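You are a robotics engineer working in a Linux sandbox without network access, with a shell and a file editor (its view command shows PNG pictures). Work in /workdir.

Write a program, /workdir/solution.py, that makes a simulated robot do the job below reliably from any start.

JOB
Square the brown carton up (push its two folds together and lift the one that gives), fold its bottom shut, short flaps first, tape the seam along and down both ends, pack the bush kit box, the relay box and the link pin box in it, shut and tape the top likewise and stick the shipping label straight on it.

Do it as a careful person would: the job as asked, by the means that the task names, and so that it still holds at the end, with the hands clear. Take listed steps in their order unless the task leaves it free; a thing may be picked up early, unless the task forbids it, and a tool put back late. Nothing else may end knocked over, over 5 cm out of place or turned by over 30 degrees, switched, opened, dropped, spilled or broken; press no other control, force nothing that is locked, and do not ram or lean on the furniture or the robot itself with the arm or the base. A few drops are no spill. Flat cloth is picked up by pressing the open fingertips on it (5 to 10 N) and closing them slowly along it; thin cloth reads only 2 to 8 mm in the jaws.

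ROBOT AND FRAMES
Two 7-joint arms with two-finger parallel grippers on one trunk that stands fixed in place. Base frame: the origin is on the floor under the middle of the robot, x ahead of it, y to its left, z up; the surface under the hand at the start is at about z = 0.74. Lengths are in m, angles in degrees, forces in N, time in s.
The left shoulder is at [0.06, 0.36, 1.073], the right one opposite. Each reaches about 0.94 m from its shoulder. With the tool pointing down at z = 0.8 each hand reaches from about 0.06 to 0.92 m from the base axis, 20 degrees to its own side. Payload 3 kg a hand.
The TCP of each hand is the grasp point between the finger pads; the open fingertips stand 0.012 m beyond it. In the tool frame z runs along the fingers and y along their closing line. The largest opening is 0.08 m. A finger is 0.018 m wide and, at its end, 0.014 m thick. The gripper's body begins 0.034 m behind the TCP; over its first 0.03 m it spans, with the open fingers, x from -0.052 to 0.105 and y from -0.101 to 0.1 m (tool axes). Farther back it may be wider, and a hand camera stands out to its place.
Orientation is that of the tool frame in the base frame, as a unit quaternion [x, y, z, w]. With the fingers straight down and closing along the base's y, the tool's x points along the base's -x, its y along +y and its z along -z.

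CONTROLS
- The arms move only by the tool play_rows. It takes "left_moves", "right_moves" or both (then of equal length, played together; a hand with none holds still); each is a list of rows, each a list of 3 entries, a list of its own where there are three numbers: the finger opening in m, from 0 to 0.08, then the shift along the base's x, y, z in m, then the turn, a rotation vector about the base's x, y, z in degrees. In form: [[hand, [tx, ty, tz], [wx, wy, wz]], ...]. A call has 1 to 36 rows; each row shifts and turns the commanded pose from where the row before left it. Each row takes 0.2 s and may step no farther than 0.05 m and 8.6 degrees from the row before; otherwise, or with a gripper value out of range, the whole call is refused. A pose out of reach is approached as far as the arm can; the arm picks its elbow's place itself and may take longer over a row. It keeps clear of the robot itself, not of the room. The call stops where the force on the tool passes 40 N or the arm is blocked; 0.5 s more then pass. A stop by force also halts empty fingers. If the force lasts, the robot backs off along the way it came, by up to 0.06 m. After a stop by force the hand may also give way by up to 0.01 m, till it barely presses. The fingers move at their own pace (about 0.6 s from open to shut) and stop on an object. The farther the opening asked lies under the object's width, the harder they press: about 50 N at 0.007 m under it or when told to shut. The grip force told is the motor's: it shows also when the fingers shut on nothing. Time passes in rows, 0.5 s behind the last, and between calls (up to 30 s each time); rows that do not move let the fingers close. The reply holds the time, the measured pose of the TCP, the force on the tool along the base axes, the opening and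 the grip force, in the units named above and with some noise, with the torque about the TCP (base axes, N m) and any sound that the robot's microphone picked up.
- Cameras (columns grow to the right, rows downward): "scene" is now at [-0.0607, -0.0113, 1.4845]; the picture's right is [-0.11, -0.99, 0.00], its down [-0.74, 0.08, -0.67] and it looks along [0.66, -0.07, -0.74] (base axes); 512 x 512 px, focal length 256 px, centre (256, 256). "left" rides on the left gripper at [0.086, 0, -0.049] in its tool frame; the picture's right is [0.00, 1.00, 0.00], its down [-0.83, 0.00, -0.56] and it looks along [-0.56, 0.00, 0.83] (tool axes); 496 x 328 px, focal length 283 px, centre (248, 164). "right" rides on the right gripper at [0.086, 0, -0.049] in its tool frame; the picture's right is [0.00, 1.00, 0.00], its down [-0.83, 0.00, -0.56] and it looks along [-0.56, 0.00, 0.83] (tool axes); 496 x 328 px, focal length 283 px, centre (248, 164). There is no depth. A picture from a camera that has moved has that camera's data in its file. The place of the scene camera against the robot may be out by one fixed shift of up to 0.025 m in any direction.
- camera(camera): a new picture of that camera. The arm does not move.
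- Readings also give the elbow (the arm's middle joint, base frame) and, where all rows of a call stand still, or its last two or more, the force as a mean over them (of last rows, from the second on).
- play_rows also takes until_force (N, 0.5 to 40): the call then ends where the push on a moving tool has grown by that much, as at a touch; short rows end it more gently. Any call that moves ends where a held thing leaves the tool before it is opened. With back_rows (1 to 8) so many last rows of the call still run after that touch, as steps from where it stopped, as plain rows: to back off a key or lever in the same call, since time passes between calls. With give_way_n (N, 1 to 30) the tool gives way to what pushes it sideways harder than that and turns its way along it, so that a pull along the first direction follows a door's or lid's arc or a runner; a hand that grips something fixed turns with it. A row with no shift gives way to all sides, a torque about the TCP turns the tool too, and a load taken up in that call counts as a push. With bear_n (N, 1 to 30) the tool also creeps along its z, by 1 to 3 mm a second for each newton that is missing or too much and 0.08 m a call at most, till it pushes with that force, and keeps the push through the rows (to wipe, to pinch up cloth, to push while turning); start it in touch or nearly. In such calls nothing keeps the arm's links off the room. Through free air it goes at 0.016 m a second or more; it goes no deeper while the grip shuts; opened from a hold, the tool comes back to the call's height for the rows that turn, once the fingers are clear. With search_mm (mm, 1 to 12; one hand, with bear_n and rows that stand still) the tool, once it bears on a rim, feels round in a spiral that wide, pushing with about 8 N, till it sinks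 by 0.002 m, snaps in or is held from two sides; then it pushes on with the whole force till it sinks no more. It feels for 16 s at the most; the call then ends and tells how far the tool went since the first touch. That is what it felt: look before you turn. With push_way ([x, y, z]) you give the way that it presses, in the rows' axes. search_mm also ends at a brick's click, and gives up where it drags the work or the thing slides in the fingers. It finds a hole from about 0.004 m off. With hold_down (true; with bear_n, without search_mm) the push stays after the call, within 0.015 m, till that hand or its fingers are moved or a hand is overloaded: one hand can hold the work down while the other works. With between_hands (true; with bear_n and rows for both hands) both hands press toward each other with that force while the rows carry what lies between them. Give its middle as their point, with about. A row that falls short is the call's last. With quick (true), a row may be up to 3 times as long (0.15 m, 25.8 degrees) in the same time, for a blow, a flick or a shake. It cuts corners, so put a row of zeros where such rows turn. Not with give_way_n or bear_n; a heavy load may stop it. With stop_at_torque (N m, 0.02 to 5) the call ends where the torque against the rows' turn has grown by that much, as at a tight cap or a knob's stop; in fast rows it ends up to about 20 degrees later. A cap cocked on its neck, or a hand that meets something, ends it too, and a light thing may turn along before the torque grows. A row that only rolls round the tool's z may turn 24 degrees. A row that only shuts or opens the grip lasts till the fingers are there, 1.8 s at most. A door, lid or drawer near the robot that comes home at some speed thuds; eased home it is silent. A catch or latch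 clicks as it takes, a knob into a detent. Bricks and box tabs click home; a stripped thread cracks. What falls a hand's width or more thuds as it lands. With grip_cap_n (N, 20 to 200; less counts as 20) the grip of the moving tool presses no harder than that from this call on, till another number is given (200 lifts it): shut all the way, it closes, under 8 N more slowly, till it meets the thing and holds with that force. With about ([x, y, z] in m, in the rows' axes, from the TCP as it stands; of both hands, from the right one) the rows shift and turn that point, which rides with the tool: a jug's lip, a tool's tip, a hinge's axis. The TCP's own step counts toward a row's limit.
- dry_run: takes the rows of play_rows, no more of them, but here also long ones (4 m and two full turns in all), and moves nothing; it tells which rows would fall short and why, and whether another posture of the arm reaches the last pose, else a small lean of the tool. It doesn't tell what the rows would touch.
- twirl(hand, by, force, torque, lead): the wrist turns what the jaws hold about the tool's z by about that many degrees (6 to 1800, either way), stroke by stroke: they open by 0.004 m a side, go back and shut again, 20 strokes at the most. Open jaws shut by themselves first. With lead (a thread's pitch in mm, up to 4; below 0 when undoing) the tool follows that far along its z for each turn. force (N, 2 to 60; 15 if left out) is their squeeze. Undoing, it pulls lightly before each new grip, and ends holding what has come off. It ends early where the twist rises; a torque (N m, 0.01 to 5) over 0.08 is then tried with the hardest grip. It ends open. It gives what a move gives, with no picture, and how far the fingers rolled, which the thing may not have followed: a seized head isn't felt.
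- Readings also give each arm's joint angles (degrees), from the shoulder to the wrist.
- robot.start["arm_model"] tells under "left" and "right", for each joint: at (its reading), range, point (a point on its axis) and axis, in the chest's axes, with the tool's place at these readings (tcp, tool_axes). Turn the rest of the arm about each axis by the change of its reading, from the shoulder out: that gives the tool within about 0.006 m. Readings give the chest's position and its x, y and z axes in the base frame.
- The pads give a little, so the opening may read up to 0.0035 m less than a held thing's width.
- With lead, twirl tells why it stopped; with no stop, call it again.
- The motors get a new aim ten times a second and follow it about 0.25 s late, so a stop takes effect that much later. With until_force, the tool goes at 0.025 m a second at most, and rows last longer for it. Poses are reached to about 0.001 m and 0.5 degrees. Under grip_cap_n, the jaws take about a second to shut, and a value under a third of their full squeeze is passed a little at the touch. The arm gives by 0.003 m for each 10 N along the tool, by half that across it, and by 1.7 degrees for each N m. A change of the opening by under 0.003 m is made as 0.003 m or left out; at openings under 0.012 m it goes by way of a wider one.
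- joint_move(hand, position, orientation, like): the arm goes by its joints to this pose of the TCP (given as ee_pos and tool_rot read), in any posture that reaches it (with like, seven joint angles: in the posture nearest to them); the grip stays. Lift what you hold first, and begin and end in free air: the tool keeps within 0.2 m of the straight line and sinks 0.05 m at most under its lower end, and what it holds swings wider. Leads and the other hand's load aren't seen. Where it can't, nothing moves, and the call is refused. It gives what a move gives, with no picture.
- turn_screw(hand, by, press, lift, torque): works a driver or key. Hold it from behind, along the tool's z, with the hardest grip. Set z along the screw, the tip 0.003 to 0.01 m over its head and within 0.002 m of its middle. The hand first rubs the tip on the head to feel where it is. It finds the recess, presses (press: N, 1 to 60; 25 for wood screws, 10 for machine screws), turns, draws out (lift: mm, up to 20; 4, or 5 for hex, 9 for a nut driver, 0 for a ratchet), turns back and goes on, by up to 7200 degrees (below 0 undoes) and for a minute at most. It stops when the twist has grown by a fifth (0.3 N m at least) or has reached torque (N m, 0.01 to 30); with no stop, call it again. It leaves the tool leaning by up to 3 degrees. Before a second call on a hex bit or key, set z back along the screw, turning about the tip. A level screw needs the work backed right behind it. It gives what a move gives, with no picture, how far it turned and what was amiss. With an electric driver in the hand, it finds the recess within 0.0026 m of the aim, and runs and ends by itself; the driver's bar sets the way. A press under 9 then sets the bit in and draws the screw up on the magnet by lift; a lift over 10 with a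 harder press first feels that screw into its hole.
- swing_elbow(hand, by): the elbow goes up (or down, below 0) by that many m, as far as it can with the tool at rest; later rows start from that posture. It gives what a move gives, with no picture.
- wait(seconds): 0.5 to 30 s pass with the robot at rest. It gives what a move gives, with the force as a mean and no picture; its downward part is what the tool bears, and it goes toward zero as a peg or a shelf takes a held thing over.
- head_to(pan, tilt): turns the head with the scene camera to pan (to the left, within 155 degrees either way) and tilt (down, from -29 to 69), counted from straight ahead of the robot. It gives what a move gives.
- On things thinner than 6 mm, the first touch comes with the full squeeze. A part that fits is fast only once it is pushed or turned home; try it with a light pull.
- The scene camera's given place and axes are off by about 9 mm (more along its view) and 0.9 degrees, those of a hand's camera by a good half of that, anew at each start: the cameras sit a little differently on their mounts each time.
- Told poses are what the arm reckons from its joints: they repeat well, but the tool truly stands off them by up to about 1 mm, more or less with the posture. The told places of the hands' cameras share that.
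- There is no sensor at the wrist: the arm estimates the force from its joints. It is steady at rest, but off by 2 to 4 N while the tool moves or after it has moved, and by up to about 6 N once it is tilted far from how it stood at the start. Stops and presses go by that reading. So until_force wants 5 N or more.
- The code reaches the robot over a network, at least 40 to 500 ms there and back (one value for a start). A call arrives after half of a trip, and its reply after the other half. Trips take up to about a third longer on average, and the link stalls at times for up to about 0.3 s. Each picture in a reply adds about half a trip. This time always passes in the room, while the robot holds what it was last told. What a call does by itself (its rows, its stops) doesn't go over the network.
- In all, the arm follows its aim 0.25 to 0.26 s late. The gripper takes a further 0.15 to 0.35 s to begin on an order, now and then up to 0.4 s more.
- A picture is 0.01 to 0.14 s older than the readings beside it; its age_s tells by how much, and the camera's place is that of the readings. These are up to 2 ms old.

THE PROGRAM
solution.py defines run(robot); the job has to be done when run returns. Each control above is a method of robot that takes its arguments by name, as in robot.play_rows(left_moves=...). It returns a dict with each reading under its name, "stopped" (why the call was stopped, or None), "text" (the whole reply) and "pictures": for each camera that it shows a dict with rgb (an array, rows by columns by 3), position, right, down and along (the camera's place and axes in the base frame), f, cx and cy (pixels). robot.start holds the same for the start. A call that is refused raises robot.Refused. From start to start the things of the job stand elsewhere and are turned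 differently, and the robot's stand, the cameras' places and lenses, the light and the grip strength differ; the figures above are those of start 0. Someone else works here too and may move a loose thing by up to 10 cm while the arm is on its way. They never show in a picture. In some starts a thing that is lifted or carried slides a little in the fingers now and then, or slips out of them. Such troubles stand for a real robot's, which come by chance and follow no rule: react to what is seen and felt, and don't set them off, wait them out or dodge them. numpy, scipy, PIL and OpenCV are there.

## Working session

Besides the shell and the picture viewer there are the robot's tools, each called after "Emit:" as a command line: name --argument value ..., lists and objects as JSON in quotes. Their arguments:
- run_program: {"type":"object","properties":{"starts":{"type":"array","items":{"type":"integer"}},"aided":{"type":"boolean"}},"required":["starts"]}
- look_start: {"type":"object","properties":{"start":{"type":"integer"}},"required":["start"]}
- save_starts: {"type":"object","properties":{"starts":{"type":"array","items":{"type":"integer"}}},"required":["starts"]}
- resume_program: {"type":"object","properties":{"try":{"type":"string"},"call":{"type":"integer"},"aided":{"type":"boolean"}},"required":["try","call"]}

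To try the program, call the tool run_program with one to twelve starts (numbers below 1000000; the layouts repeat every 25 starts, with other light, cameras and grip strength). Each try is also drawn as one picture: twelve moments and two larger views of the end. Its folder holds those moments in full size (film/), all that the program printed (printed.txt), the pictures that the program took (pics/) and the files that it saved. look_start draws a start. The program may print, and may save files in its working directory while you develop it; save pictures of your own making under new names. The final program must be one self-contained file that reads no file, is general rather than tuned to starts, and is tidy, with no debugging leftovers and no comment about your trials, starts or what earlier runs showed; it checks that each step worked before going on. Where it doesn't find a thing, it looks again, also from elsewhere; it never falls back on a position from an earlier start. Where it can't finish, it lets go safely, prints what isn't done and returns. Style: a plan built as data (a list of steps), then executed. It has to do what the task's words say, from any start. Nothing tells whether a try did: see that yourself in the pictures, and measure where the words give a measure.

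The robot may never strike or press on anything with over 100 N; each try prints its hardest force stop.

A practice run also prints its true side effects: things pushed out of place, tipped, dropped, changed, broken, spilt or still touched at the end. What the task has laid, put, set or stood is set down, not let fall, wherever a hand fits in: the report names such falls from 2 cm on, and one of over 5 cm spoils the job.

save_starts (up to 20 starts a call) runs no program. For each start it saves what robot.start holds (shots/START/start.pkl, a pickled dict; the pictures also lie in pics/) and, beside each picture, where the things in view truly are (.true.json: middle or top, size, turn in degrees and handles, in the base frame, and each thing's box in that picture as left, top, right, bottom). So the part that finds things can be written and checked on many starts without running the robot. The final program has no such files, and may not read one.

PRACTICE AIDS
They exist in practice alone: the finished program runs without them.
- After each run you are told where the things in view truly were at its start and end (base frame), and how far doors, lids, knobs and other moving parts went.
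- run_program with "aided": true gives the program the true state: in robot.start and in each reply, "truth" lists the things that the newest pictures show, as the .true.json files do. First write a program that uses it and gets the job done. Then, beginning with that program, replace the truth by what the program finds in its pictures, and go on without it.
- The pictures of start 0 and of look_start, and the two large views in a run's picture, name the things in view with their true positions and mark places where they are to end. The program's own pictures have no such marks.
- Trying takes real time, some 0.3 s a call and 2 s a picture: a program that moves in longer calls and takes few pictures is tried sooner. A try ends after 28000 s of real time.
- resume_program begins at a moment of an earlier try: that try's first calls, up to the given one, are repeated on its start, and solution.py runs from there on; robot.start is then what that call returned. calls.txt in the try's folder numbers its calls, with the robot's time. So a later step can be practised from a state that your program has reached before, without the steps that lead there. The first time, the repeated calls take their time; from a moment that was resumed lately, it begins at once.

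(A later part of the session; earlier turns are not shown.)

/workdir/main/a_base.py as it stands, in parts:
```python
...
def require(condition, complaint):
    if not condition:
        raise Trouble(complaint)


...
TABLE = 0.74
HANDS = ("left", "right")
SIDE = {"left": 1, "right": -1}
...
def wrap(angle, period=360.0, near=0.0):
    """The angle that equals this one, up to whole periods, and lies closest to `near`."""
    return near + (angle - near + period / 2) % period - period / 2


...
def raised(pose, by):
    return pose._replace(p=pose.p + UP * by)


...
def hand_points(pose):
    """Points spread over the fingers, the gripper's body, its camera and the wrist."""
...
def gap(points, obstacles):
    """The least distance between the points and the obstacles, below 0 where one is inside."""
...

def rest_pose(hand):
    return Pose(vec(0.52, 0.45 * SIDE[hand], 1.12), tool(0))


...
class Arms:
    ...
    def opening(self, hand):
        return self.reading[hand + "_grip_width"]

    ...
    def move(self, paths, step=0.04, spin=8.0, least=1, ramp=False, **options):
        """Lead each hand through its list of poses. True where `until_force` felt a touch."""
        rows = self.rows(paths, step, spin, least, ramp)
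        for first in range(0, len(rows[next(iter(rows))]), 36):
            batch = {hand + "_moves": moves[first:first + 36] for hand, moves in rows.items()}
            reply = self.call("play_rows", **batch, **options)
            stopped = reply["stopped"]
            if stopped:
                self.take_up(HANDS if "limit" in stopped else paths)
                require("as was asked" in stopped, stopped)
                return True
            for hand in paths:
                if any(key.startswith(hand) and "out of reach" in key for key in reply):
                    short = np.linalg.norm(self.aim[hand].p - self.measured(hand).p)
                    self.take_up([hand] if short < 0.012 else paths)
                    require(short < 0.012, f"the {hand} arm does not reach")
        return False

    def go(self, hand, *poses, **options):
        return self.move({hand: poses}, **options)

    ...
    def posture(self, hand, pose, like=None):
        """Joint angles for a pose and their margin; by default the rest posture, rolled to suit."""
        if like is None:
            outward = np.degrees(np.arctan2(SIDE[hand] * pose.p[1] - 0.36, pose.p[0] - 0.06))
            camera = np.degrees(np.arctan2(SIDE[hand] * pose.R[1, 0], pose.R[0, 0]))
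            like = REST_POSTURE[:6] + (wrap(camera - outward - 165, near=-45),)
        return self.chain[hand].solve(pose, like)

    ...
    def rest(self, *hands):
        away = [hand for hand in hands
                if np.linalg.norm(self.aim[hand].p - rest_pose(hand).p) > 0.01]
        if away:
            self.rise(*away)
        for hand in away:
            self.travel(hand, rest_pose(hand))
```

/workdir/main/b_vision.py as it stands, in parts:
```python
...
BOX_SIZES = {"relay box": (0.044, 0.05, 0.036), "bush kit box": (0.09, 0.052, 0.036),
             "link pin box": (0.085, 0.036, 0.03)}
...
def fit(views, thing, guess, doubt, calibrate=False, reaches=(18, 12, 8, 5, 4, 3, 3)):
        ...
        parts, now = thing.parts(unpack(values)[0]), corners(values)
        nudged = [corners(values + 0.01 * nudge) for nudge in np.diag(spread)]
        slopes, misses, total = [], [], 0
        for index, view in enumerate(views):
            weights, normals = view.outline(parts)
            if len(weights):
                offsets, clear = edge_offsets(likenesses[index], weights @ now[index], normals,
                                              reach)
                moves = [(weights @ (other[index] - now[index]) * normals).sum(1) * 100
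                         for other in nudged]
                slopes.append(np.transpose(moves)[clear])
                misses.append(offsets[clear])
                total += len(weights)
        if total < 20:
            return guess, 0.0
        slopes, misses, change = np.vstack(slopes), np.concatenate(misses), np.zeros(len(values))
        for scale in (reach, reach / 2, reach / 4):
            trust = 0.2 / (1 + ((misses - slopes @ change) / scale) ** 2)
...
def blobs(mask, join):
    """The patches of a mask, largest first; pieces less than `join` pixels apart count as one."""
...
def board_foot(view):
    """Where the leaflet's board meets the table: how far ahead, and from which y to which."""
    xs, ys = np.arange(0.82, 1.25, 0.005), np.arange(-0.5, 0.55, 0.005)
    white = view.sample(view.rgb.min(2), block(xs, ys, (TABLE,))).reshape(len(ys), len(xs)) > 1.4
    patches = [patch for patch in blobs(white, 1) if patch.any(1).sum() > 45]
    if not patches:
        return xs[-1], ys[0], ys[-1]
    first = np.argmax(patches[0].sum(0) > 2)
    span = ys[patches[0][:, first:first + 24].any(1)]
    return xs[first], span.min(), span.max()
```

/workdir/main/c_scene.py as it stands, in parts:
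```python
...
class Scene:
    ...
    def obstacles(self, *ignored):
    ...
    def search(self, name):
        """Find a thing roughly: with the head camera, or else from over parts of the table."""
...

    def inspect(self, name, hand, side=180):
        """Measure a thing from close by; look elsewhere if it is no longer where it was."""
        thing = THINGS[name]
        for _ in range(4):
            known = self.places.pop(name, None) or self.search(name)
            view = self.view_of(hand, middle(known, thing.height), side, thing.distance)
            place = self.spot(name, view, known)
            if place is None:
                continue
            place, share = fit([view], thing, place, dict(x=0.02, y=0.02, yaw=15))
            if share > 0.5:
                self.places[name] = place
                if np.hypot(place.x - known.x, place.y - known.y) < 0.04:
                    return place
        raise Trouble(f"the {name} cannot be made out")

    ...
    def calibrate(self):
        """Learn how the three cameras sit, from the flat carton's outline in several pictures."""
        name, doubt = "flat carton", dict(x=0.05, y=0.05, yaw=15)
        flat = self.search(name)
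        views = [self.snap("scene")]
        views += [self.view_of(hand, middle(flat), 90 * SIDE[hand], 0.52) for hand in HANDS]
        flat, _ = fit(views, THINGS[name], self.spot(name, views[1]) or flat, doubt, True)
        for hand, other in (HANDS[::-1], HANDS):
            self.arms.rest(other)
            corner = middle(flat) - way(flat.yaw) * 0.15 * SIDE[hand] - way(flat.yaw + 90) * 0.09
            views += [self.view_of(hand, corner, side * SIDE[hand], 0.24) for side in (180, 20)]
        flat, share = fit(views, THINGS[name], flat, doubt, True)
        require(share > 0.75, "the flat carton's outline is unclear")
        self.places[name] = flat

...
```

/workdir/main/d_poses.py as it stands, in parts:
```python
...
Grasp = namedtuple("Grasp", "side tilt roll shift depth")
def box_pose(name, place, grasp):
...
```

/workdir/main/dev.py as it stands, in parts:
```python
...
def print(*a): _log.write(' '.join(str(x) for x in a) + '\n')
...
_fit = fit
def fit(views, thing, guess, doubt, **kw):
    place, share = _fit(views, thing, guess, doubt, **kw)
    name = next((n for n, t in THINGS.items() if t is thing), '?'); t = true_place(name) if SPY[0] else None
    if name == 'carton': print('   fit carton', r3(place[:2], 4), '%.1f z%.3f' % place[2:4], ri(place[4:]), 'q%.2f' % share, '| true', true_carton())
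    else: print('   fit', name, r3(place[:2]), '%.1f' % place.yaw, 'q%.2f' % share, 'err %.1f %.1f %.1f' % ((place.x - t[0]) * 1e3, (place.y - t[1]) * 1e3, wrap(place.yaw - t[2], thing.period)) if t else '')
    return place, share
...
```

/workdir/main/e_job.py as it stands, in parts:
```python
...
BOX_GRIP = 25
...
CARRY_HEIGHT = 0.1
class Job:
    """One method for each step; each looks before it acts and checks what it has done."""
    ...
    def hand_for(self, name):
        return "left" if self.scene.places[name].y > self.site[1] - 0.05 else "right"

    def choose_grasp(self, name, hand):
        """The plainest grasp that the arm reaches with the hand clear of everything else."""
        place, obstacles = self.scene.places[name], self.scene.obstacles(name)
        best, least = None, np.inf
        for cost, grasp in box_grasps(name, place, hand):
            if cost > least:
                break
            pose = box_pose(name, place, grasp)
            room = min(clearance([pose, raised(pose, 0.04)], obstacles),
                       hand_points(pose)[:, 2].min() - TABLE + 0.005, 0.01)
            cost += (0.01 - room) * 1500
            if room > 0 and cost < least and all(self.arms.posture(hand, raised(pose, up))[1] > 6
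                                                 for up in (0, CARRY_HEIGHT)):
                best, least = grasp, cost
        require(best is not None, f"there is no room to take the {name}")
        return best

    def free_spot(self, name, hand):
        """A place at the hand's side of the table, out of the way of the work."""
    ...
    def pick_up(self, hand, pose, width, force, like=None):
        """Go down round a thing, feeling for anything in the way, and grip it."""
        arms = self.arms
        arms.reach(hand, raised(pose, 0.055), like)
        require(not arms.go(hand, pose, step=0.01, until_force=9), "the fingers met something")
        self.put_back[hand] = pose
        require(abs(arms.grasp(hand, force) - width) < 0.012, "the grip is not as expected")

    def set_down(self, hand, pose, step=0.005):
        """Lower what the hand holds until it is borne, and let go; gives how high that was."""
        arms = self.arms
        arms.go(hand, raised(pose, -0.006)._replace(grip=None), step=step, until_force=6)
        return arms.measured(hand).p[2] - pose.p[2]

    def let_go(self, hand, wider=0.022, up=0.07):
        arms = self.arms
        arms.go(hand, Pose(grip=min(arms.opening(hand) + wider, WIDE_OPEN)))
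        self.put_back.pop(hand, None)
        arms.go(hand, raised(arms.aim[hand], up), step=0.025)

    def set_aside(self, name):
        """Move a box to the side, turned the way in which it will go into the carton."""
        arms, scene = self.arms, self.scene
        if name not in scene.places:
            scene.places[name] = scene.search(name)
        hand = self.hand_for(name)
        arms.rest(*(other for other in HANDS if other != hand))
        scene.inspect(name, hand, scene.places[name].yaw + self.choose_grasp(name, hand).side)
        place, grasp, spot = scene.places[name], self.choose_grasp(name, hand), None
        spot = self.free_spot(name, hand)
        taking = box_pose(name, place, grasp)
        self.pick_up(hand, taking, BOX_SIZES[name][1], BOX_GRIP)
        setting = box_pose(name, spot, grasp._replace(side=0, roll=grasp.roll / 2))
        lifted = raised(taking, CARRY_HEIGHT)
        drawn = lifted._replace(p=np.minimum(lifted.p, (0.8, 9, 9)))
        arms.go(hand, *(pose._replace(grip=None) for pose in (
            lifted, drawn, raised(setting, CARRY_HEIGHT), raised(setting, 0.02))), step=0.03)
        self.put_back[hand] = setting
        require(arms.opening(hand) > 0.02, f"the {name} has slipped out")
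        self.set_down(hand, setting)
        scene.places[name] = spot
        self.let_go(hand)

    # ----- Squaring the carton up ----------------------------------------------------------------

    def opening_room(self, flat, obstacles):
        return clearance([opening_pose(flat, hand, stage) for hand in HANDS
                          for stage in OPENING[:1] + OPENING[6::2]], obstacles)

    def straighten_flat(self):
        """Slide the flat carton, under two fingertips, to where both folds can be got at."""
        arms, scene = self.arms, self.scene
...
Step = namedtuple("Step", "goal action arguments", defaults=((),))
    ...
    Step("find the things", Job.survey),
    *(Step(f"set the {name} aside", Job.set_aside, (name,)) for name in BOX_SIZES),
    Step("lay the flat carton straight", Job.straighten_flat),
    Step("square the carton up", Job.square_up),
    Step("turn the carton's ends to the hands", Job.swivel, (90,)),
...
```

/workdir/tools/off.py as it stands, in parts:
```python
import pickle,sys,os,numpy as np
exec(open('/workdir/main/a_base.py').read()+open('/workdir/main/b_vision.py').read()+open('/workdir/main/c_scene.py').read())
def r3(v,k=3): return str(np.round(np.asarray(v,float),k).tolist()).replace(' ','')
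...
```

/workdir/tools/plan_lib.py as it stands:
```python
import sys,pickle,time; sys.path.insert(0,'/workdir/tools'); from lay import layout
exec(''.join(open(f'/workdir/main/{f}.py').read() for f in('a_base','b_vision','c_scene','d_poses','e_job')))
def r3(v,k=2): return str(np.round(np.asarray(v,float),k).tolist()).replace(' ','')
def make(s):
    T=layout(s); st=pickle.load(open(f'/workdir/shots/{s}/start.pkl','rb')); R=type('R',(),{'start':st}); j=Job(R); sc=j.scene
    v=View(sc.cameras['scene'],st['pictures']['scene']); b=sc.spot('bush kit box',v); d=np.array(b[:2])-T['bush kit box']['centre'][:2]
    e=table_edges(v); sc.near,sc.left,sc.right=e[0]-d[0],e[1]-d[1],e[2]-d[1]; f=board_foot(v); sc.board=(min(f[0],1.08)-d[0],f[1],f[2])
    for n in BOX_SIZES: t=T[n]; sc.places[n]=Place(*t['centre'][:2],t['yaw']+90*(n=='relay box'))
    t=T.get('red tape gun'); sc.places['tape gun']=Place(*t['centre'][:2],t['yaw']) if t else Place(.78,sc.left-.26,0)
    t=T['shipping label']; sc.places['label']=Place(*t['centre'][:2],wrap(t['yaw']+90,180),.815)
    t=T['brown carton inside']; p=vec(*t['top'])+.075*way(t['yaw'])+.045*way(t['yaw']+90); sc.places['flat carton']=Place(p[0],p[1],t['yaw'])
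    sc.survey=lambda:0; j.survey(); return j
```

```bash
cd /workdir && cat > /tmp/d1.py <<'E'
exec(open('/workdir/tools/plan_lib.py').read())
rng=np.random.default_rng(0)
for s,name in ((4,'link pin box'),(21,'link pin box')):
  j=make(s); sc=j.scene; hand=j.hand_for(name); place=sc.places[name]; print(s,r3(place[:3]),'board',r3(sc.board))
  for ign in ((),('flat carton',)):
    ob=sc.obstacles(name,'relay box',*ign); res=[]
    for _ in range(12000):
        g=Grasp(rng.choice([0,180])+rng.uniform(-35,35),rng.uniform(-25,55),rng.uniform(-28,28),rng.uniform(-.03,.03),rng.uniform(.012,.022)); pose=box_pose(name,place,g)
        pts=hand_points(pose); t=pts[:,2].min()-TABLE
        if t<0: continue
        res.append((min(gap(pts,ob),t+.008),t,g,pose))
    res.sort(key=lambda r:-r[0]); n=0
    for c,t,g,pose in res:
        q,mg=j.arms.posture(hand,pose)
        if mg>6:
            print('   c%.3f t%.3f'%(c,t),r3(g[:3],0),r3(g[3:],3),'m%d'%mg,r3(q,0),'swing %d'%abs(wrap(SIDE[hand]*(place.yaw+g.side)-115))); n+=1
            if n>3: break
    print()
E
python /tmp/d1.py; grep -h -A12 leaflet shots/4/pics/000_scene.true.json | head -30
```

```text
4 [0.9,0.13,98.0] board [0.99,-0.11,0.36]
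   c-0.005 t0.004 [34.0,-24.0,-13.0] [-0.008,0.013] m11 [14.0,87.0,7.0,29.0,-4.0,38.0,-36.0] swing 16
   c-0.006 t0.007 [192.0,43.0,7.0] [-0.027,0.014] m16 [1.0,83.0,22.0,41.0,26.0,38.0,89.0] swing 175
   c-0.007 t0.001 [190.0,36.0,16.0] [-0.0,0.014] m16 [5.0,83.0,21.0,42.0,16.0,30.0,93.0] swing 172
   c-0.007 t0.006 [192.0,44.0,5.0] [-0.025,0.017] m10 [3.0,89.0,21.0,29.0,25.0,45.0,92.0] swing 174

   c0.015 t0.007 [16.0,-23.0,-11.0] [0.018,0.012] m14 [9.0,85.0,11.0,32.0,4.0,43.0,-63.0] swing 0
   c0.015 t0.007 [195.0,50.0,10.0] [0.003,0.012] m13 [1.0,85.0,28.0,40.0,29.0,31.0,83.0] swing 178
   c0.013 t0.005 [188.0,36.0,11.0] [-0.024,0.013] m16 [3.0,83.0,19.0,38.0,19.0,39.0,92.0] swing 170
   c0.013 t0.005 [188.0,47.0,13.0] [-0.001,0.012] m11 [3.0,88.0,26.0,33.0,27.0,39.0,80.0] swing 170

21 [0.78,0.12,-167.0] board [0.89,-0.28,-0.2]
   c0.013 t0.005 [29.0,2.0,15.0] [0.015,0.012] m43 [10.0,55.0,10.0,85.0,3.0,30.0,54.0] swing 107
   c0.012 t0.005 [25.0,-1.0,14.0] [0.015,0.013] m43 [11.0,55.0,9.0,85.0,0.0,29.0,53.0] swing 103
   c0.012 t0.004 [29.0,-4.0,15.0] [0.009,0.012] m44 [12.0,55.0,8.0,86.0,-3.0,24.0,61.0] swing 106
   c0.012 t0.004 [209.0,10.0,-14.0] [-0.028,0.012] m47 [16.0,52.0,3.0,92.0,-12.0,19.0,-107.0] swing 72

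   c0.024 t0.016 [33.0,-1.0,-0.0] [0.029,0.013] m41 [16.0,57.0,6.0,76.0,-8.0,47.0,70.0] swing 110
   c0.023 t0.015 [24.0,-4.0,-0.0] [0.03,0.014] m43 [16.0,56.0,5.0,79.0,-11.0,44.0,64.0] swing 101
   c0.023 t0.015 [207.0,48.0,0.0] [0.018,0.012] m37 [34.0,62.0,-15.0,76.0,-57.0,38.0,-66.0] swing 75
   c0.023 t0.015 [33.0,-20.0,-0.0] [-0.003,0.013] m32 [22.0,59.0,-1.0,73.0,-27.0,43.0,87.0] swing 111
```

```bash
cd /workdir && python - <<'E'
p='main/b_vision.py'; s=open(p).read()
s=s.replace("blobs(white, 1) if","blobs(white, 3) if").replace("first:first + 24]","first:first + 36]")
open(p,'w').write(s)
p='main/e_job.py'; s=open(p).read()
i=s.index('    def set_aside'); j=s.index('    # ----- Squaring')
s=s[:i]+'''    def set_aside(self, name):
        """Move a box to the side, turned the way in which it will go into the carton."""
        arms, scene = self.arms, self.scene
        hand = self.hand_for(name)
        arms.rest(other(hand))
        scene.inspect(name, hand, scene.places[name].yaw + self.choose_grasp(name, hand).side)
        grasp, spot = self.choose_grasp(name, hand), self.free_spot(name, hand)
        require(grasp is not None, f"there is no room to take the {name}")
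        taking = box_pose(name, scene.places[name], grasp)
        self.pick_up(hand, taking, taking.grip - 0.027, BOX_GRIP)
        spot = spot._replace(yaw=spot.yaw - wrap(grasp.side, 180) * (abs(wrap(grasp.side, 180)) > 45))
        setting = box_pose(name, spot, grasp._replace(side=wrap(grasp.side, 180), roll=grasp.roll / 2))
        lifted = raised(taking, CARRY_HEIGHT)
        drawn = lifted._replace(p=np.minimum(lifted.p, (0.8, 9, 9)))
        arms.go(hand, *(pose._replace(grip=None) for pose in (
            lifted, drawn, raised(setting, CARRY_HEIGHT), raised(setting, 0.02))), step=0.03)
        self.put_back[hand] = setting
        require(arms.opening(hand) > 0.02, f"the {name} has slipped out")
        self.set_down(hand, setting)
        scene.places[name] = spot
        self.let_go(hand)

    def clear_boxes(self):
        """Set aside the boxes that lie near the work, as far as they can be got at."""
        for name in BOX_SIZES:
            near = abs(self.scene.locate(name).y - self.site[1]) < 0.44
            if near and self.choose_grasp(name, self.hand_for(name)):
                self.set_aside(name)

'''+s[j:]
s=s.replace('''        require(best is not None, f"there is no room to take the {name}")
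        return best''','''        return best''').replace("the hand clear of everything else.\"\"\"","the hand clear of all else, or None.\"\"\"")
s=s.replace('''    *(Step(f"set the {name} aside", Job.set_aside, (name,)) for name in BOX_SIZES),
    Step("lay the flat carton straight", Job.straighten_flat),
''','''    Step("move the boxes out of the way", Job.clear_boxes),
    Step("lay the flat carton straight", Job.straighten_flat),
    Step("move the boxes that it hemmed in", Job.clear_boxes),
''')
s=s.replace('''return "left" if self.scene.places[name].y''','''return "left" if self.scene.locate(name).y''')
s=s.replace("< 0.012, \"the grip is not","< 0.015, \"the grip is not")
open(p,'w').write(s)
p='main/a_base.py'; s=open(p).read()
s=s.replace('''def rest_pose(hand):''','''def other(hand):
    return HANDS[hand == "left"]


def rest_pose(hand):''')
open(p,'w').write(s)
p='main/b_vision.py'; s=open(p).read()
s=s.replace('''(other[index] - now[index]) * normals).sum(1) * 100
                         for other in nudged]''','''(moved[index] - now[index]) * normals).sum(1) * 100
                         for moved in nudged]''')
open(p,'w').write(s)
p='main/c_scene.py'; s=open(p).read()
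s=s.replace('''    def inspect(self, name, hand, side=180):''','''    def locate(self, name):
        """Where the thing was last seen; it is searched for if it has been lost."""
        if name not in self.places:
            self.places[name] = self.search(name)
        return self.places[name]

    def inspect(self, name, hand, side=180):''')
s=s.replace('''        for hand, other in (HANDS[::-1], HANDS):
            self.arms.rest(other)''','''        for hand in reversed(HANDS):
            self.arms.rest(other(hand))''')
open(p,'w').write(s)
E
ls -t src | head -30; tools/B last=5 v=2,4,5
```

```text
g1.py
ex36.py
ex35.py
ex34.py
ex33.py
kin.py
ex32.py
ex31.py
ex29.py
ex30.py
ex28.py
ex27.py
ex26.py
ex25.py
ex24.py
lib0.py
ex23.py
ex22.py
ex21.py
ex20.py
ex19.py
ex18.py
ex17.py
ex16.py
ex15.py
ex14.py
ex13.py
ex12.py
ex11.py
ex10.py
```

Emit:
run_program --starts '[0,4]' --aided true

```text
start 0: the program ran to its end; ended at 14 s after 12 calls; force stops 0; side effects: none; picture: runs/056_start0/film.png
truly, at the start (base frame, m): bush kit box middle [0.807, -0.333, 0.758], turned 5.0 degrees; brown carton inside top [0.671, 0.071, 0.818], turned -97.0 degrees; relay box middle [0.65, 0.245, 0.758], turned -128.0 degrees; link pin box middle [0.824, 0.265, 0.755], turned -10.0 degrees; shipping label middle [0.933, -0.275, 0.815], turned -71.0 degrees; brown carton back bottom flap middle [0.609, -0.072, 0.751], turned to 0.0 degrees (shut 90.0, open 0.0); brown carton back wall middle [0.697, -0.083, 0.751], turned to 178.0 degrees (shut 90.0, open 0.0); brown carton left bottom flap middle [0.635, 0.111, 0.748], turned to 0.0 degrees (shut 90.0, open 0.0); brown carton back top flap middle [0.785, -0.094, 0.751], turned to 0.0 degrees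 (shut 90.0, open 0.0); brown carton front bottom flap middle [0.627, 0.076, 0.742], turned to 0.0 degrees (shut 90.0, open 0.0); brown carton left wall middle [0.719, 0.101, 0.748], turned to 2.0 degrees (shut 90.0, open 0.0); brown carton left top flap middle [0.804, 0.09, 0.748], turned to 0.0 degrees (shut 90.0, open 0.0); brown carton front top flap middle [0.803, 0.055, 0.742], turned to 0.0 degrees (shut 90.0, open 0.0); label feeder middle [0.958, -0.266, 0.777], turned -71.0 degrees; red tape gun middle [0.818, 0.395, 0.769], turned -4.0 degrees
truly, at the end (base frame, m): brown carton middle [0.715, 0.066, 0.742], turned -97.0 degrees; bush kit box middle [0.807, -0.333, 0.758], turned 5.0 degrees; brown carton inside top [0.671, 0.071, 0.818], turned -97.0 degrees; relay box middle [0.65, 0.245, 0.758], turned -128.0 degrees; link pin box middle [0.824, 0.265, 0.755], turned -10.0 degrees; shipping label middle [0.933, -0.275, 0.815], turned -71.0 degrees; brown carton left wall middle [0.719, 0.101, 0.748], turned to 2.0 degrees (shut 90.0, open 0.0); brown carton left bottom flap middle [0.635, 0.111, 0.748], turned to 0.0 degrees (shut 90.0, open 0.0); brown carton right wall middle [0.693, -0.118, 0.744], turned to 2.0 degrees (shut 90.0, open 0.0); brown carton right top flap middle [0.777, -0.128, 0.744], turned to -0.0 degrees (shut 90.0, open 0.0); brown carton back wall middle [0.697, -0.083, 0.751], turned to 178.0 degrees (shut 90.0, open 0.0); brown carton left top flap middle [0.804, 0.09, 0.748], turned to 0.0 degrees (shut 90.0, open 0.0); brown carton back top flap middle [0.785, -0.094, 0.751], turned to 0.0 degrees (shut 90.0, open 0.0); brown carton front bottom flap middle [0.627, 0.076, 0.742], turned to 0.0 degrees (shut 90.0, open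 0.0); brown carton right bottom flap middle [0.609, -0.108, 0.744], turned to -0.0 degrees (shut 90.0, open 0.0); brown carton front top flap middle [0.803, 0.055, 0.742], turned to 0.0 degrees (shut 90.0, open 0.0)
truly, parts that move: brown carton back bottom flap turns from 90 (shut) to 0 (open) degrees: 0 at the start, 0 to 0 on the way, 0 at the end; brown carton back wall turns from 90 (shut) to 0 (open) degrees: 178 at the start, 178 to 178 on the way, 178 at the end; brown carton left bottom flap turns from 90 (shut) to 0 (open) degrees: 0 at the start, 0 to 0 on the way, 0 at the end; brown carton back top flap turns from 90 (shut) to 0 (open) degrees: 0 at the start, 0 to 0 on the way, 0 at the end; brown carton front bottom flap turns from 90 (shut) to 0 (open) degrees: 0 at the start, 0 to 0 on the way, 0 at the end; brown carton left wall turns from 90 (shut) to 0 (open) degrees: 2 at the start, 2 to 2 on the way, 2 at the end; brown carton left top flap turns from 90 (shut) to 0 (open) degrees: 0 at the start, 0 to 0 on the way, 0 at the end; brown carton front top flap turns from 90 (shut) to 0 (open) degrees: 0 at the start, 0 to 0 on the way, 0 at the end

start 4: the program ran to its end; ended at 17 s after 12 calls; force stops 0; side effects: none; picture: runs/056_start4/film.png
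truly, at the start (base frame, m): brown carton middle [0.74, 0.127, 0.742], turned -90.0 degrees; bush kit box middle [0.668, -0.238, 0.758], turned -120.0 degrees; brown carton inside top [0.695, 0.127, 0.818], turned -90.0 degrees; relay box middle [0.574, 0.24, 0.758], turned 89.0 degrees; link pin box middle [0.898, 0.127, 0.755], turned 98.0 degrees; shipping label middle [0.8, -0.292, 0.815], turned -70.0 degrees; brown carton right bottom flap middle [0.656, -0.058, 0.744], turned to -0.0 degrees (shut 90.0, open 0.0); label feeder middle [0.824, -0.284, 0.777], turned -70.0 degrees; brown carton back bottom flap middle [0.652, -0.023, 0.751], turned to 0.0 degrees (shut 90.0, open 0.0); brown carton right wall middle [0.741, -0.058, 0.744], turned to 2.0 degrees (shut 90.0, open 0.0); brown carton back wall middle [0.741, -0.022, 0.751], turned to 178.0 degrees (shut 90.0, open 0.0); brown carton left bottom flap middle [0.655, 0.162, 0.748], turned to 0.0 degrees (shut 90.0, open 0.0); brown carton right top flap middle [0.826, -0.057, 0.744], turned to -0.0 degrees (shut 90.0, open 0.0); brown carton front bottom flap middle [0.651, 0.127, 0.742], turned to 0.0 degrees (shut 90.0, open 0.0); brown carton back top flap middle [0.829, -0.022, 0.751], turned to 0.0 degrees (shut 90.0, open 0.0); brown carton left wall middle [0.739, 0.163, 0.748], turned to 2.0 degrees (shut 90.0, open 0.0)
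truly, at the end (base frame, m): brown carton middle [0.74, 0.127, 0.742], turned -90.0 degrees; bush kit box middle [0.668, -0.238, 0.758], turned -120.0 degrees; brown carton inside top [0.695, 0.127, 0.818], turned -90.0 degrees; relay box middle [0.574, 0.24, 0.758], turned 89.0 degrees; link pin box middle [0.898, 0.127, 0.755], turned 98.0 degrees; shipping label middle [0.8, -0.292, 0.815], turned -70.0 degrees; brown carton back wall middle [0.741, -0.022, 0.751], turned to 178.0 degrees (shut 90.0, open 0.0); brown carton left wall middle [0.739, 0.163, 0.748], turned to 2.0 degrees (shut 90.0, open 0.0); red tape gun middle [0.783, 0.401, 0.769], turned -6.0 degrees; brown carton right bottom flap middle [0.656, -0.058, 0.744], turned to -0.0 degrees (shut 90.0, open 0.0); brown carton back bottom flap middle [0.652, -0.023, 0.751], turned to 0.0 degrees (shut 90.0, open 0.0); brown carton left bottom flap middle [0.655, 0.162, 0.748], turned to 0.0 degrees (shut 90.0, open 0.0); label feeder middle [0.824, -0.284, 0.777], turned -70.0 degrees; brown carton right top flap middle [0.826, -0.057, 0.744], turned to -0.0 degrees (shut 90.0, open 0.0); brown carton back top flap middle [0.829, -0.022, 0.751], turned to 0.0 degrees (shut 90.0, open 0.0); brown carton left top flap middle [0.824, 0.163, 0.748], turned to 0.0 degrees (shut 90.0, open 0.0)
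truly, parts that move: brown carton right bottom flap turns from 90 (shut) to 0 (open) degrees: -0 at the start, -0 to -0 on the way, -0 at the end; brown carton back bottom flap turns from 90 (shut) to 0 (open) degrees: 0 at the start, 0 to 0 on the way, 0 at the end; brown carton right wall turns from 90 (shut) to 0 (open) degrees: 2 at the start, 2 to 2 on the way, 2 at the end; brown carton back wall turns from 90 (shut) to 0 (open) degrees: 178 at the start, 178 to 178 on the way, 178 at the end; brown carton left bottom flap turns from 90 (shut) to 0 (open) degrees: 0 at the start, 0 to 0 on the way, 0 at the end; brown carton right top flap turns from 90 (shut) to 0 (open) degrees: -0 at the start, -0 to -0 on the way, -0 at the end; brown carton front bottom flap turns from 90 (shut) to 0 (open) degrees: 0 at the start, 0 to 0 on the way, 0 at the end; brown carton back top flap turns from 90 (shut) to 0 (open) degrees: 0 at the start, 0 to 0 on the way, 0 at the end
```

```bash
cd /workdir && cat runs/056_start0/log.txt runs/056_start4/log.txt; cat runs/056_start0/calls.txt | cut -c1-100; cat src/ex36.py | head -120
```

```text
[0] find the things #0 t0 real 0
Traceback (most recent call last):
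  File "solution.py", line 1397, in run
    try: step.action(job, *step.arguments); break
         ~~~~~~~~~~~^^^^^^^^^^^^^^^^^^^^^^
  File "solution.py", line 1049, in survey
    scene.survey()
    ~~~~~~~~~~~~^^
  File "solution.py", line 870, in survey
    self.calibrate()
    ~~~~~~~~~~~~~~^^
  File "solution.py", line 858, in calibrate
    flat, _ = fit(views, THINGS[name], self.spot(name, views[1]) or flat, doubt, True)
              ~~~^^^^^^^^^^^^^^^^^^^^^^^^^^^^^^^^^^^^^^^^^^^^^^^^^^^^^^^^^^^^^^^^^^^^^
TypeError: fit() takes 4 positional arguments but 5 were given

end #12 t14 real 12
[0] find the things #0 t0 real 0
Traceback (most recent call last):
  File "solution.py", line 1397, in run
    try: step.action(job, *step.arguments); break
         ~~~~~~~~~~~^^^^^^^^^^^^^^^^^^^^^^
  File "solution.py", line 1049, in survey
    scene.survey()
    ~~~~~~~~~~~~^^
  File "solution.py", line 870, in survey
    self.calibrate()
    ~~~~~~~~~~~~~~^^
  File "solution.py", line 858, in calibrate
    flat, _ = fit(views, THINGS[name], self.spot(name, views[1]) or flat, doubt, True)
              ~~~^^^^^^^^^^^^^^^^^^^^^^^^^^^^^^^^^^^^^^^^^^^^^^^^^^^^^^^^^^^^^^^^^^^^^
TypeError: fit() takes 4 positional arguments but 5 were given

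end #12 t16 real 14
1 1.2 s head_to
2 2.0 s play_rows
3 4.1 s joint_move
4 5.6 s joint_move
5 5.7 s camera
6 6.2 s camera
7 9.3 s joint_move
8 10.2 s play_rows
9 10.3 s camera
10 12.8 s joint_move
11 13.6 s play_rows
12 13.7 s camera
def run(robot):
    b=Bot(robot); b.grip={'left':0.06,'right':0.06}
    top=b.last['clock']>200; HL=0.8435 if top else 0.9175; HS=HL-0.004
    KT=(('top flap',) if top else ('bottom flap',))+('left wall','inside')
    home={'left':(A(0.6,0.3,1.08),DOWN),'right':(A(0.6,-0.3,1.08),DOWN)}; HQ=[10,5,4,115,0,60,15]
    C=A(0.68,0.03,0) if top else A(0.692,0.0445,0); seam=0 if top else 94; W=A(0.68,0.04,0)
    for h in home: jgo(b,h,*home[h],HQ)
    if top: off=-dirv(seam)*0.112; R=tool(seam,0,-1)@rot(Z,90)
    else: off=dirv(seam+90)*0.0765; R=tool(seam+90,0,1)@rot(Z,90)
    zt=Z*(HL+0.054)
    b.go('left',(C+off+zt+Z*0.07,R,0.04)); b.go('left',(C+off+zt,None)); b.go('left',(None,None,0.0)); way=[]
    for f in np.linspace(0,1,8)[1:]:
        Q=rot(Z,(25-seam)*f); way.append((C+(W-C)*f+Q@off+zt+Z*0.001,Q@R))
    b.go('left',*way); status(b,'turned',1); b.go('left',(None,None,0.04)); b.go('left',(b.cmd['left'][0]+Z*0.07,None),(A(0.6,0.25,1.1),None)); b.tr(name='t',keys=KT)
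    d=dirv(25); n=dirv(115)
    def flap(hd,half,hz,ang,r,tilt,g,side=1,up=0,out=0):
        m=dirv(hd); t=np.radians(ang); R=tool(hd,tilt,-1); e=m*np.sin(t)+Z*np.cos(t); o=(-m*np.cos(t)+Z*np.sin(t))*side
        tip=W+Z*(hz+up)-m*(half+out)+e*r+o*0.002
        return tip-R[:,2]*0.012+R[:,0]*0.009*np.clip(o@R[:,0]*6,-1,1),R,g
    def pair(tag,hl,half,hz,ang,r,tilt,g,look=False,step=0.01,**kw):
        b.both([flap(hl,half,hz,ang,r,tilt,g,**kw)],[flap(hl+180,half,hz,ang,r,tilt,g,**kw)],step=step); status(b,tag+str(ang))
        if look: b.tr(name=tag+str(ang),keys=KT)
    def enter(hl,half,hz,ang,r,tilt,g,ql,qr,**kw):
        for h,hd,q in(('left',hl,ql),('right',hl+180,qr)): p,R,_=flap(hd,half,hz,ang,r,tilt,g,**kw); jgo(b,h,p,R,q)
    def lift(): b.both([(b.cmd['left'][0]+Z*0.12,None)],[(b.cmd['right'][0]+Z*0.12,None)],step=0.02)
    QL=[-12,16,26,123,60,45,-124]; QR=[20,45,0,70,30,70,-60]
    if not top:
        enter(-65,0.0765,HL,-20,0.058,20,0.06,QL,QR,side=-1,up=0.08)
        pair('s',-65,0.0765,HL,6,0.058,20,0.06,side=-1,up=0.06,step=0.04)
        for a in(6,-15,-30,-45,-60,-80,-100,-80,-60,-40): pair('s',-65,0.0765,HL,a,0.058,20,0.06,a in(-100,-40),side=-1)
        lift()
    enter(205,0.112,HS,-10,0.06,0,0.04,[-5,62,55,55,-45,85,-120],[-10,30,50,115,-30,45,10],up=0.05)
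    for a,r,t in((-10,0.06,0),(0,0.06,0),(20,0.06,4),(40,0.055,8),(60,0.05,10),(80,0.045,10),(92,0.04,10),(100,0.04,10)): pair('f',205,0.112,HS,a,r,t,0.04,a in(40,92,100))
    lift(); b.tr(name='short',keys=KT)
    for h in home: b.go(h,(b.cmd[h][0]+A(-0.03,0.12 if h=='left' else -0.12,0.03),None))
    enter(-65,0.0765,HL,-55,0.06,40,0.08,QL,QR,up=0.1,out=0.025)
    pair('l',-65,0.0765,HL,-55,0.06,40,0.08,out=0.025,step=0.03)
    for a,r,t in((-35,0.06,42),(-15,0.06,45),(5,0.06,50),(25,0.06,55),(42,0.06,55),(55,0.055,55),(72,0.05,55),(93,0.05,55)): pair('l',-65,0.0765,HL,a,r,t,0.08,a in(5,42,93))
    lift(); b.tr(name='long',keys=KT)
```

```bash
cd /workdir && sed -i 's/def fit(views, thing, guess, doubt, \*\*kw):/def fit(views, thing, guess, doubt, *a, **kw):/; s/_fit(views, thing, guess, doubt, \*\*kw)/_fit(views, thing, guess, doubt, *a, **kw)/' main/dev.py && tools/B last=5 v=2,4,5; cat tools/mockbot.py
```

```text
"""Kinematic stand-in for the robot: follows rows with its own IK and reports reach, joint margins and arm distance."""
import numpy as np, pickle
from scipy.spatial.transform import Rotation as Rot
ns={}; exec("import numpy as np\nfrom scipy.spatial.transform import Rotation as Rot\ndef A(*a): return np.array(a[0] if len(a)==1 else a,float)\ndef unit(v): v=A(v); return v/np.linalg.norm(v)\n"+open('/workdir/src/kin.py').read().split('def Q(R)')[0],ns)
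Kin=ns['Kin']; H=('left','right')
def segd(a,b,c,d):
    t=np.linspace(0,1,9)[:,None]; P=a+(b-a)*t; v=d-c; u=np.clip((P-c)@v/max(v@v,1e-9),0,1)[:,None]
    return np.linalg.norm(P-c-u*v,axis=1).min()
class Refused(Exception): pass
class Mock:
    Refused=Refused
    def __init__(s,start=0,q=None,verbose=True,gain=0.005):
        s.st=pickle.load(open(f'/workdir/shots/{start}/start.pkl','rb')); s.K={h:Kin(s.st,h) for h in H}
        s.q={h:np.radians(q[h]) if q and h in q else s.K[h].q0.copy() for h in H}; s.g={h:0.08 for h in H}
        s.cmd={h:s.K[h].fk(s.q[h])[:2] for h in H}; s.t=0; s.n=0; s.verbose=verbose; s.gain=gain; s.log=[]
        s.start={**s.st,**s.reply()}
    def caps(s,h):
        p,R,P,X=s.K[h].fk(s.q[h]); z=R[:,2]; f=P[6]
        return [(P[1],P[3],.065,'upper'),(P[3],P[4],.06,'fore'),(P[4],f-z*0.107,.055,'wrist'),(f-z*0.107,f,.048,'flange'),(p-z*0.07-R[:,1]*0.075,p-z*0.07+R[:,1]*0.075,.035,'hand'),(p-z*0.07,p-z*0.07+R[:,0]*0.09,.02,'cam'),(p,p-z*0.04,.015,'finger')]
    def gap(s): return min((segd(a[0],a[1],b[0],b[1])-a[2]-b[2]-(0.087 if not {'finger','cam'}&{a[3],b[3]} else 0.02),a[3]+'/'+b[3]) for a in s.caps('left') for b in s.caps('right'))
    def low(s,h): return min((min(a[0][2],a[1][2])-a[2],a[3]) for a in s.caps(h)[:4])
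    def reply(s):
        o={'clock':s.t,'stopped':None,'text':'','pictures':{}}
        for h in H:
            p,R,P,X=s.K[h].fk(s.q[h])
            o.update({h+'_ee_pos':p.tolist(),h+'_tool_rot':Rot.from_matrix(R).as_quat().tolist(),h+'_wrist_force':[0,0,0],h+'_ft_torque':[0,0,0],h+'_grip_width':s.g[h],h+'_grasp_force':0,h+'_joint angles':np.degrees(s.q[h]).round(1).tolist(),h+'_elbow':P[3].tolist()})
        return o
    def note(s,hs,m,e,gap,low):
        s.n+=1; bad=max(e.values())>3e-3 or gap[0]<0.0 or min(m.values())<6
        s.log.append((dict(m),dict(e),gap,bad))
        if s.verbose or bad and s.verbose is not None: print('%3d'%s.n,*['%s m%2d e%d z%.2f %s'%(h[0],m[h],e[h]*1000,low[h],str(np.degrees(s.q[h]).round().astype(int).tolist()).replace(' ','')) for h in hs],'gap %.3f %s'%gap if gap[0]<0.03 else '','<<<' if bad else '')
    def play_rows(s,left_moves=None,right_moves=None,**kw):
        rows={h:r for h,r in zip(H,(left_moves,right_moves)) if r}; m={h:99 for h in rows}; e={h:0 for h in rows}; gap=(9,''); low={h:9 for h in rows}
        for i in range(len(next(iter(rows.values())))):
            for h,r in rows.items():
                g,t,w=r[i]; assert np.linalg.norm(t)<=0.0501 and np.linalg.norm(w)<=24 and 0<=g<=0.08,r[i]
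                p,R=s.cmd[h]; s.cmd[h]=(p+t,Rot.from_rotvec(w,degrees=True).as_matrix()@R); s.g[h]=g
                s.q[h],er=s.K[h].ik(*s.cmd[h],s.q[h],iters=10,centre=s.gain); m[h]=min(m[h],s.K[h].margin(s.q[h])); e[h]=max(e[h],er); low[h]=min(low[h],s.low(h)[0])
            gap=min(gap,s.gap()); s.t+=0.2
        s.t+=0.6; s.note(rows,m,e,gap,low); return s.reply()
    def joint_move(s,hand,position,orientation,like=None):
        K=s.K[hand]; s.cmd[hand]=(np.array(position),Rot.from_quat(orientation).as_matrix())
        s.q[hand],e=K.ik(*s.cmd[hand],np.radians(like) if like is not None else s.q[hand],iters=100,centre=0.0); s.t+=4
        s.note([hand],{hand:K.margin(s.q[hand])},{hand:e},s.gap(),{hand:s.low(hand)[0]}); return s.reply()
    def camera(s,camera): return {**s.reply(),'pictures':{camera:{'rgb':np.zeros((8,8,3),np.uint8)}}}
    def wait(s,seconds): return s.reply()
    def head_to(s,pan,tilt): return s.reply()
```

Emit:
run_program --starts '[4]' --aided true

```text
start 4: the program ran to its end; ended at 206 s after 96 calls; force stops 0; side effects: none; picture: runs/057_start4/film.png
truly, at the start (base frame, m): brown carton middle [0.74, 0.127, 0.742], turned -90.0 degrees; bush kit box middle [0.668, -0.238, 0.758], turned -120.0 degrees; brown carton inside top [0.695, 0.127, 0.818], turned -90.0 degrees; relay box middle [0.574, 0.24, 0.758], turned 89.0 degrees; link pin box middle [0.898, 0.127, 0.755], turned 98.0 degrees; shipping label middle [0.8, -0.292, 0.815], turned -70.0 degrees; brown carton right bottom flap middle [0.656, -0.058, 0.744], turned to -0.0 degrees (shut 90.0, open 0.0); label feeder middle [0.824, -0.284, 0.777], turned -70.0 degrees; brown carton back bottom flap middle [0.652, -0.023, 0.751], turned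 to 0.0 degrees (shut 90.0, open 0.0); brown carton right wall middle [0.741, -0.058, 0.744], turned to 2.0 degrees (shut 90.0, open 0.0); brown carton back wall middle [0.741, -0.022, 0.751], turned to 178.0 degrees (shut 90.0, open 0.0); brown carton left bottom flap middle [0.655, 0.162, 0.748], turned to 0.0 degrees (shut 90.0, open 0.0); brown carton right top flap middle [0.826, -0.057, 0.744], turned to -0.0 degrees (shut 90.0, open 0.0); brown carton front bottom flap middle [0.651, 0.127, 0.742], turned to 0.0 degrees (shut 90.0, open 0.0); brown carton back top flap middle [0.829, -0.022, 0.751], turned to 0.0 degrees (shut 90.0, open 0.0); brown carton left wall middle [0.739, 0.163, 0.748], turned to 2.0 degrees (shut 90.0, open 0.0)
truly, at the end (base frame, m): bush kit box middle [0.66, -0.509, 0.758], turned -90.0 degrees; brown carton inside top [0.639, 0.077, 0.818], turned -83.0 degrees; relay box middle [0.66, 0.583, 0.758], turned 0.0 degrees; link pin box middle [0.898, 0.127, 0.755], turned 98.0 degrees; shipping label middle [0.8, -0.292, 0.815], turned -70.0 degrees; brown carton left wall middle [0.68, 0.117, 0.748], turned to 2.0 degrees (shut 90.0, open 0.0); brown carton left bottom flap middle [0.595, 0.107, 0.748], turned to 0.1 degrees (shut 90.0, open 0.0); brown carton left top flap middle [0.764, 0.127, 0.748], turned to 0.0 degrees (shut 90.0, open 0.0); brown carton front bottom flap middle [0.596, 0.072, 0.742], turned to 0.0 degrees (shut 90.0, open 0.0); brown carton front top flap middle [0.772, 0.093, 0.742], turned to 0.0 degrees (shut 90.0, open 0.0); brown carton back wall middle [0.702, -0.066, 0.751], turned to 178.0 degrees (shut 90.0, open 0.0); brown carton back bottom flap middle [0.613, -0.077, 0.751], turned to 0.0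 degrees (shut 90.0, open 0.0); brown carton back top flap middle [0.79, -0.056, 0.751], turned to 0.0 degrees (shut 90.0, open 0.0); red tape gun middle [0.783, 0.401, 0.769], turned -6.0 degrees; brown carton right wall middle [0.706, -0.101, 0.744], turned to 2.0 degrees (shut 90.0, open 0.0); brown carton right bottom flap middle [0.621, -0.111, 0.744], turned to -0.0 degrees (shut 90.0, open 0.0)
truly, parts that move: brown carton right bottom flap turns from 90 (shut) to 0 (open) degrees: -0 at the start, -0 to -0 on the way, -0 at the end; brown carton back bottom flap turns from 90 (shut) to 0 (open) degrees: 0 at the start, 0 to 0 on the way, 0 at the end; brown carton right wall turns from 90 (shut) to 0 (open) degrees: 2 at the start, 2 to 2 on the way, 2 at the end; brown carton back wall turns from 90 (shut) to 0 (open) degrees: 178 at the start, 178 to 178 on the way, 178 at the end; brown carton left bottom flap turns from 90 (shut) to 0 (open) degrees: 0 at the start, 0 to 0.1 on the way, 0.1 at the end; brown carton right top flap turns from 90 (shut) to 0 (open) degrees: -0 at the start, -0 to -0 on the way, -0 at the end; brown carton front bottom flap turns from 90 (shut) to 0 (open) degrees: 0 at the start, 0 to 0 on the way, 0 at the end; brown carton back top flap turns from 90 (shut) to 0 (open) degrees: 0 at the start, 0 to 0 on the way, 0 at the end
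```

```bash
cd /workdir && W=200 tools/L 90
```

```text
/workdir/runs/057_start4/
[0] find the things #0 t0 real 0
   fit flat carton [0.74,0.053] -89.6 q0.98 err 0.0 0.9 0.4
   fit flat carton [0.74,0.053] -89.4 q0.98 err -0.2 0.8 0.6
   fit relay box [0.574,0.24] 7.9 q1.00 err -0.5 0.2 8.9
   fit bush kit box [0.667,-0.236] 60.9 q1.00 err -0.8 1.8 0.9
   fit link pin box [0.898,0.128] -80.9 q1.00 err -0.2 0.6 1.1
   fit tape gun [0.785,0.404] -4.0 q1.00 err 2.2 2.9 2.0
   fit label [0.797,-0.291] 20.0 q1.00 err -2.8 0.8 0.0
   fit label [0.8,-0.293] 20.0 q1.00 err 0.2 -1.3 -0.0
   site [0.66,0.04] table [0.53,0.7,-0.605] [0.98,-0.105,0.36]
[1] move the boxes out of the way #37 t72 real 57
   fit relay box [0.573,0.24] -0.9 q1.00 err -0.7 0.2 0.1
   fit bush kit box [0.668,-0.239] 60.4 q0.89 err -0.1 -1.1 0.4
[2] lay the flat carton straight #59 t122 real 103
   #60 play r [0.659,-0.51,1.059] F[0,0,1] g0.076 q[-23,9,9,111,0,53,-104]
   #61 join r [0.52,-0.45,1.12] F[1,1,1] g0.076 q[-3,-16,-7,128,-2,67,-10]
   #62 join l [0.562,0.054,1.125] F[0,-1,0] g0.071 q[16,5,16,104,-2,71,33]
   #63 play l [0.561,0.053,1.125] F[1,0,-1] g0.080 q[16,5,17,104,-2,71,33]
   fit flat carton [0.74,0.055] -89.4 q0.96 err -0.5 3.0 0.6
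   #65 join l [0.738,0.22,1.051] F[0,2,0] g0.080 q[8,27,5,84,-2,69,-76]
   #66 play l [0.738,0.22,0.781] F[1,0,-1] g0.070 q[8,48,4,91,-5,41,-75]
   #67 play l [0.738,0.22,0.76] F[-2,1,9] g0.070 q[8,51,4,90,-5,40,-75]
   #68 play l [0.672,0.171,0.76] F[5,4,8] g0.070 q[13,43,4,104,-4,32,-70]
   #69 play l [0.669,0.17,0.812] F[1,1,-2] g0.070 q[13,37,4,107,-4,37,-70]
   #70 play l [0.669,0.17,1.052] F[1,1,-1] g0.070 q[11,16,7,100,-2,64,-71]
   #71 join l [0.491,0.005,1.125] F[2,1,-1] g0.070 q[27,0,12,110,0,70,39]
   #72 play l [0.491,0.005,1.125] F[2,1,-1] g0.080 q[27,0,12,110,0,70,39]
   fit flat carton [0.696,0.013] -82.8 q0.95 err -0.7 2.2 0.2
   #74 join l [0.676,0.177,1.052] F[0,0,0] g0.080 q[10,17,7,98,-2,64,-65]
   #75 play l [0.676,0.176,0.782] F[0,1,-1] g0.070 q[11,41,6,105,-6,35,-62]
   #76 play l [0.675,0.177,0.761] F[1,1,1] g0.070 q[11,44,5,104,-7,33,-62]
   #77 play l [0.67,0.17,0.761] F[0,2,-1] g0.070 q[10,43,7,105,-9,33,-67]
   #78 play l [0.67,0.171,0.812] F[0,0,-1] g0.070 q[10,37,8,106,-8,37,-68]
   #79 play l [0.67,0.171,1.052] F[1,1,-1] g0.070 q[7,17,11,99,-4,64,-70]
   #80 join l [0.49,0.005,1.124] F[1,1,0] g0.070 q[24,0,16,111,0,69,40]
   #81 play l [0.491,0.005,1.125] F[1,1,-1] g0.080 q[24,0,16,111,0,70,40]
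   fit flat carton [0.696,0.012] -82.7 q0.96 err -0.8 3.2 0.3
   #83 join l [0.675,0.176,1.052] F[0,0,-1] g0.080 q[11,17,7,98,-2,64,-64]
   #84 play l [0.675,0.176,0.782] F[0,0,0] g0.070 q[11,41,6,105,-6,35,-62]
   #85 play l [0.675,0.176,0.761] F[1,0,1] g0.070 q[12,44,5,104,-7,33,-62]
   #86 play l [0.67,0.17,0.761] F[0,1,-1] g0.070 q[11,43,7,105,-9,32,-67]
   #87 play l [0.67,0.17,0.811] F[1,1,0] g0.070 q[10,37,8,107,-8,37,-68]
   #88 play l [0.67,0.17,1.052] F[1,0,0] g0.070 q[7,17,11,99,-4,64,-71]
   #89 join l [0.491,0.005,1.125] F[2,1,-1] g0.070 q[24,0,16,111,0,69,39]
   #90 play l [0.491,0.005,1.126] F[2,2,-1] g0.080 q[24,0,16,111,0,69,39]
   fit flat carton [0.695,0.011] -82.5 q0.96 err -0.5 3.2 0.5
   #92 join l [0.674,0.175,1.052] F[-1,0,1] g0.080 q[10,17,7,99,-2,64,-64]
   #93 play l [0.674,0.174,0.782] F[0,0,0] g0.070 q[11,41,6,105,-7,35,-62]
   #94 play l [0.674,0.175,0.76] F[-3,2,10] g0.070 q[12,44,4,104,-6,33,-62]
   #95 play l [0.673,0.17,0.761] F[5,2,8] g0.070 q[11,44,6,104,-7,32,-68]
   #96 play l [0.67,0.17,0.812] F[1,0,-2] g0.070 q[10,37,7,107,-7,37,-68]
   TROUBLE #96 the flat carton does not slide into place @ straighten_flat:1180
end #96 t206 real 170
```

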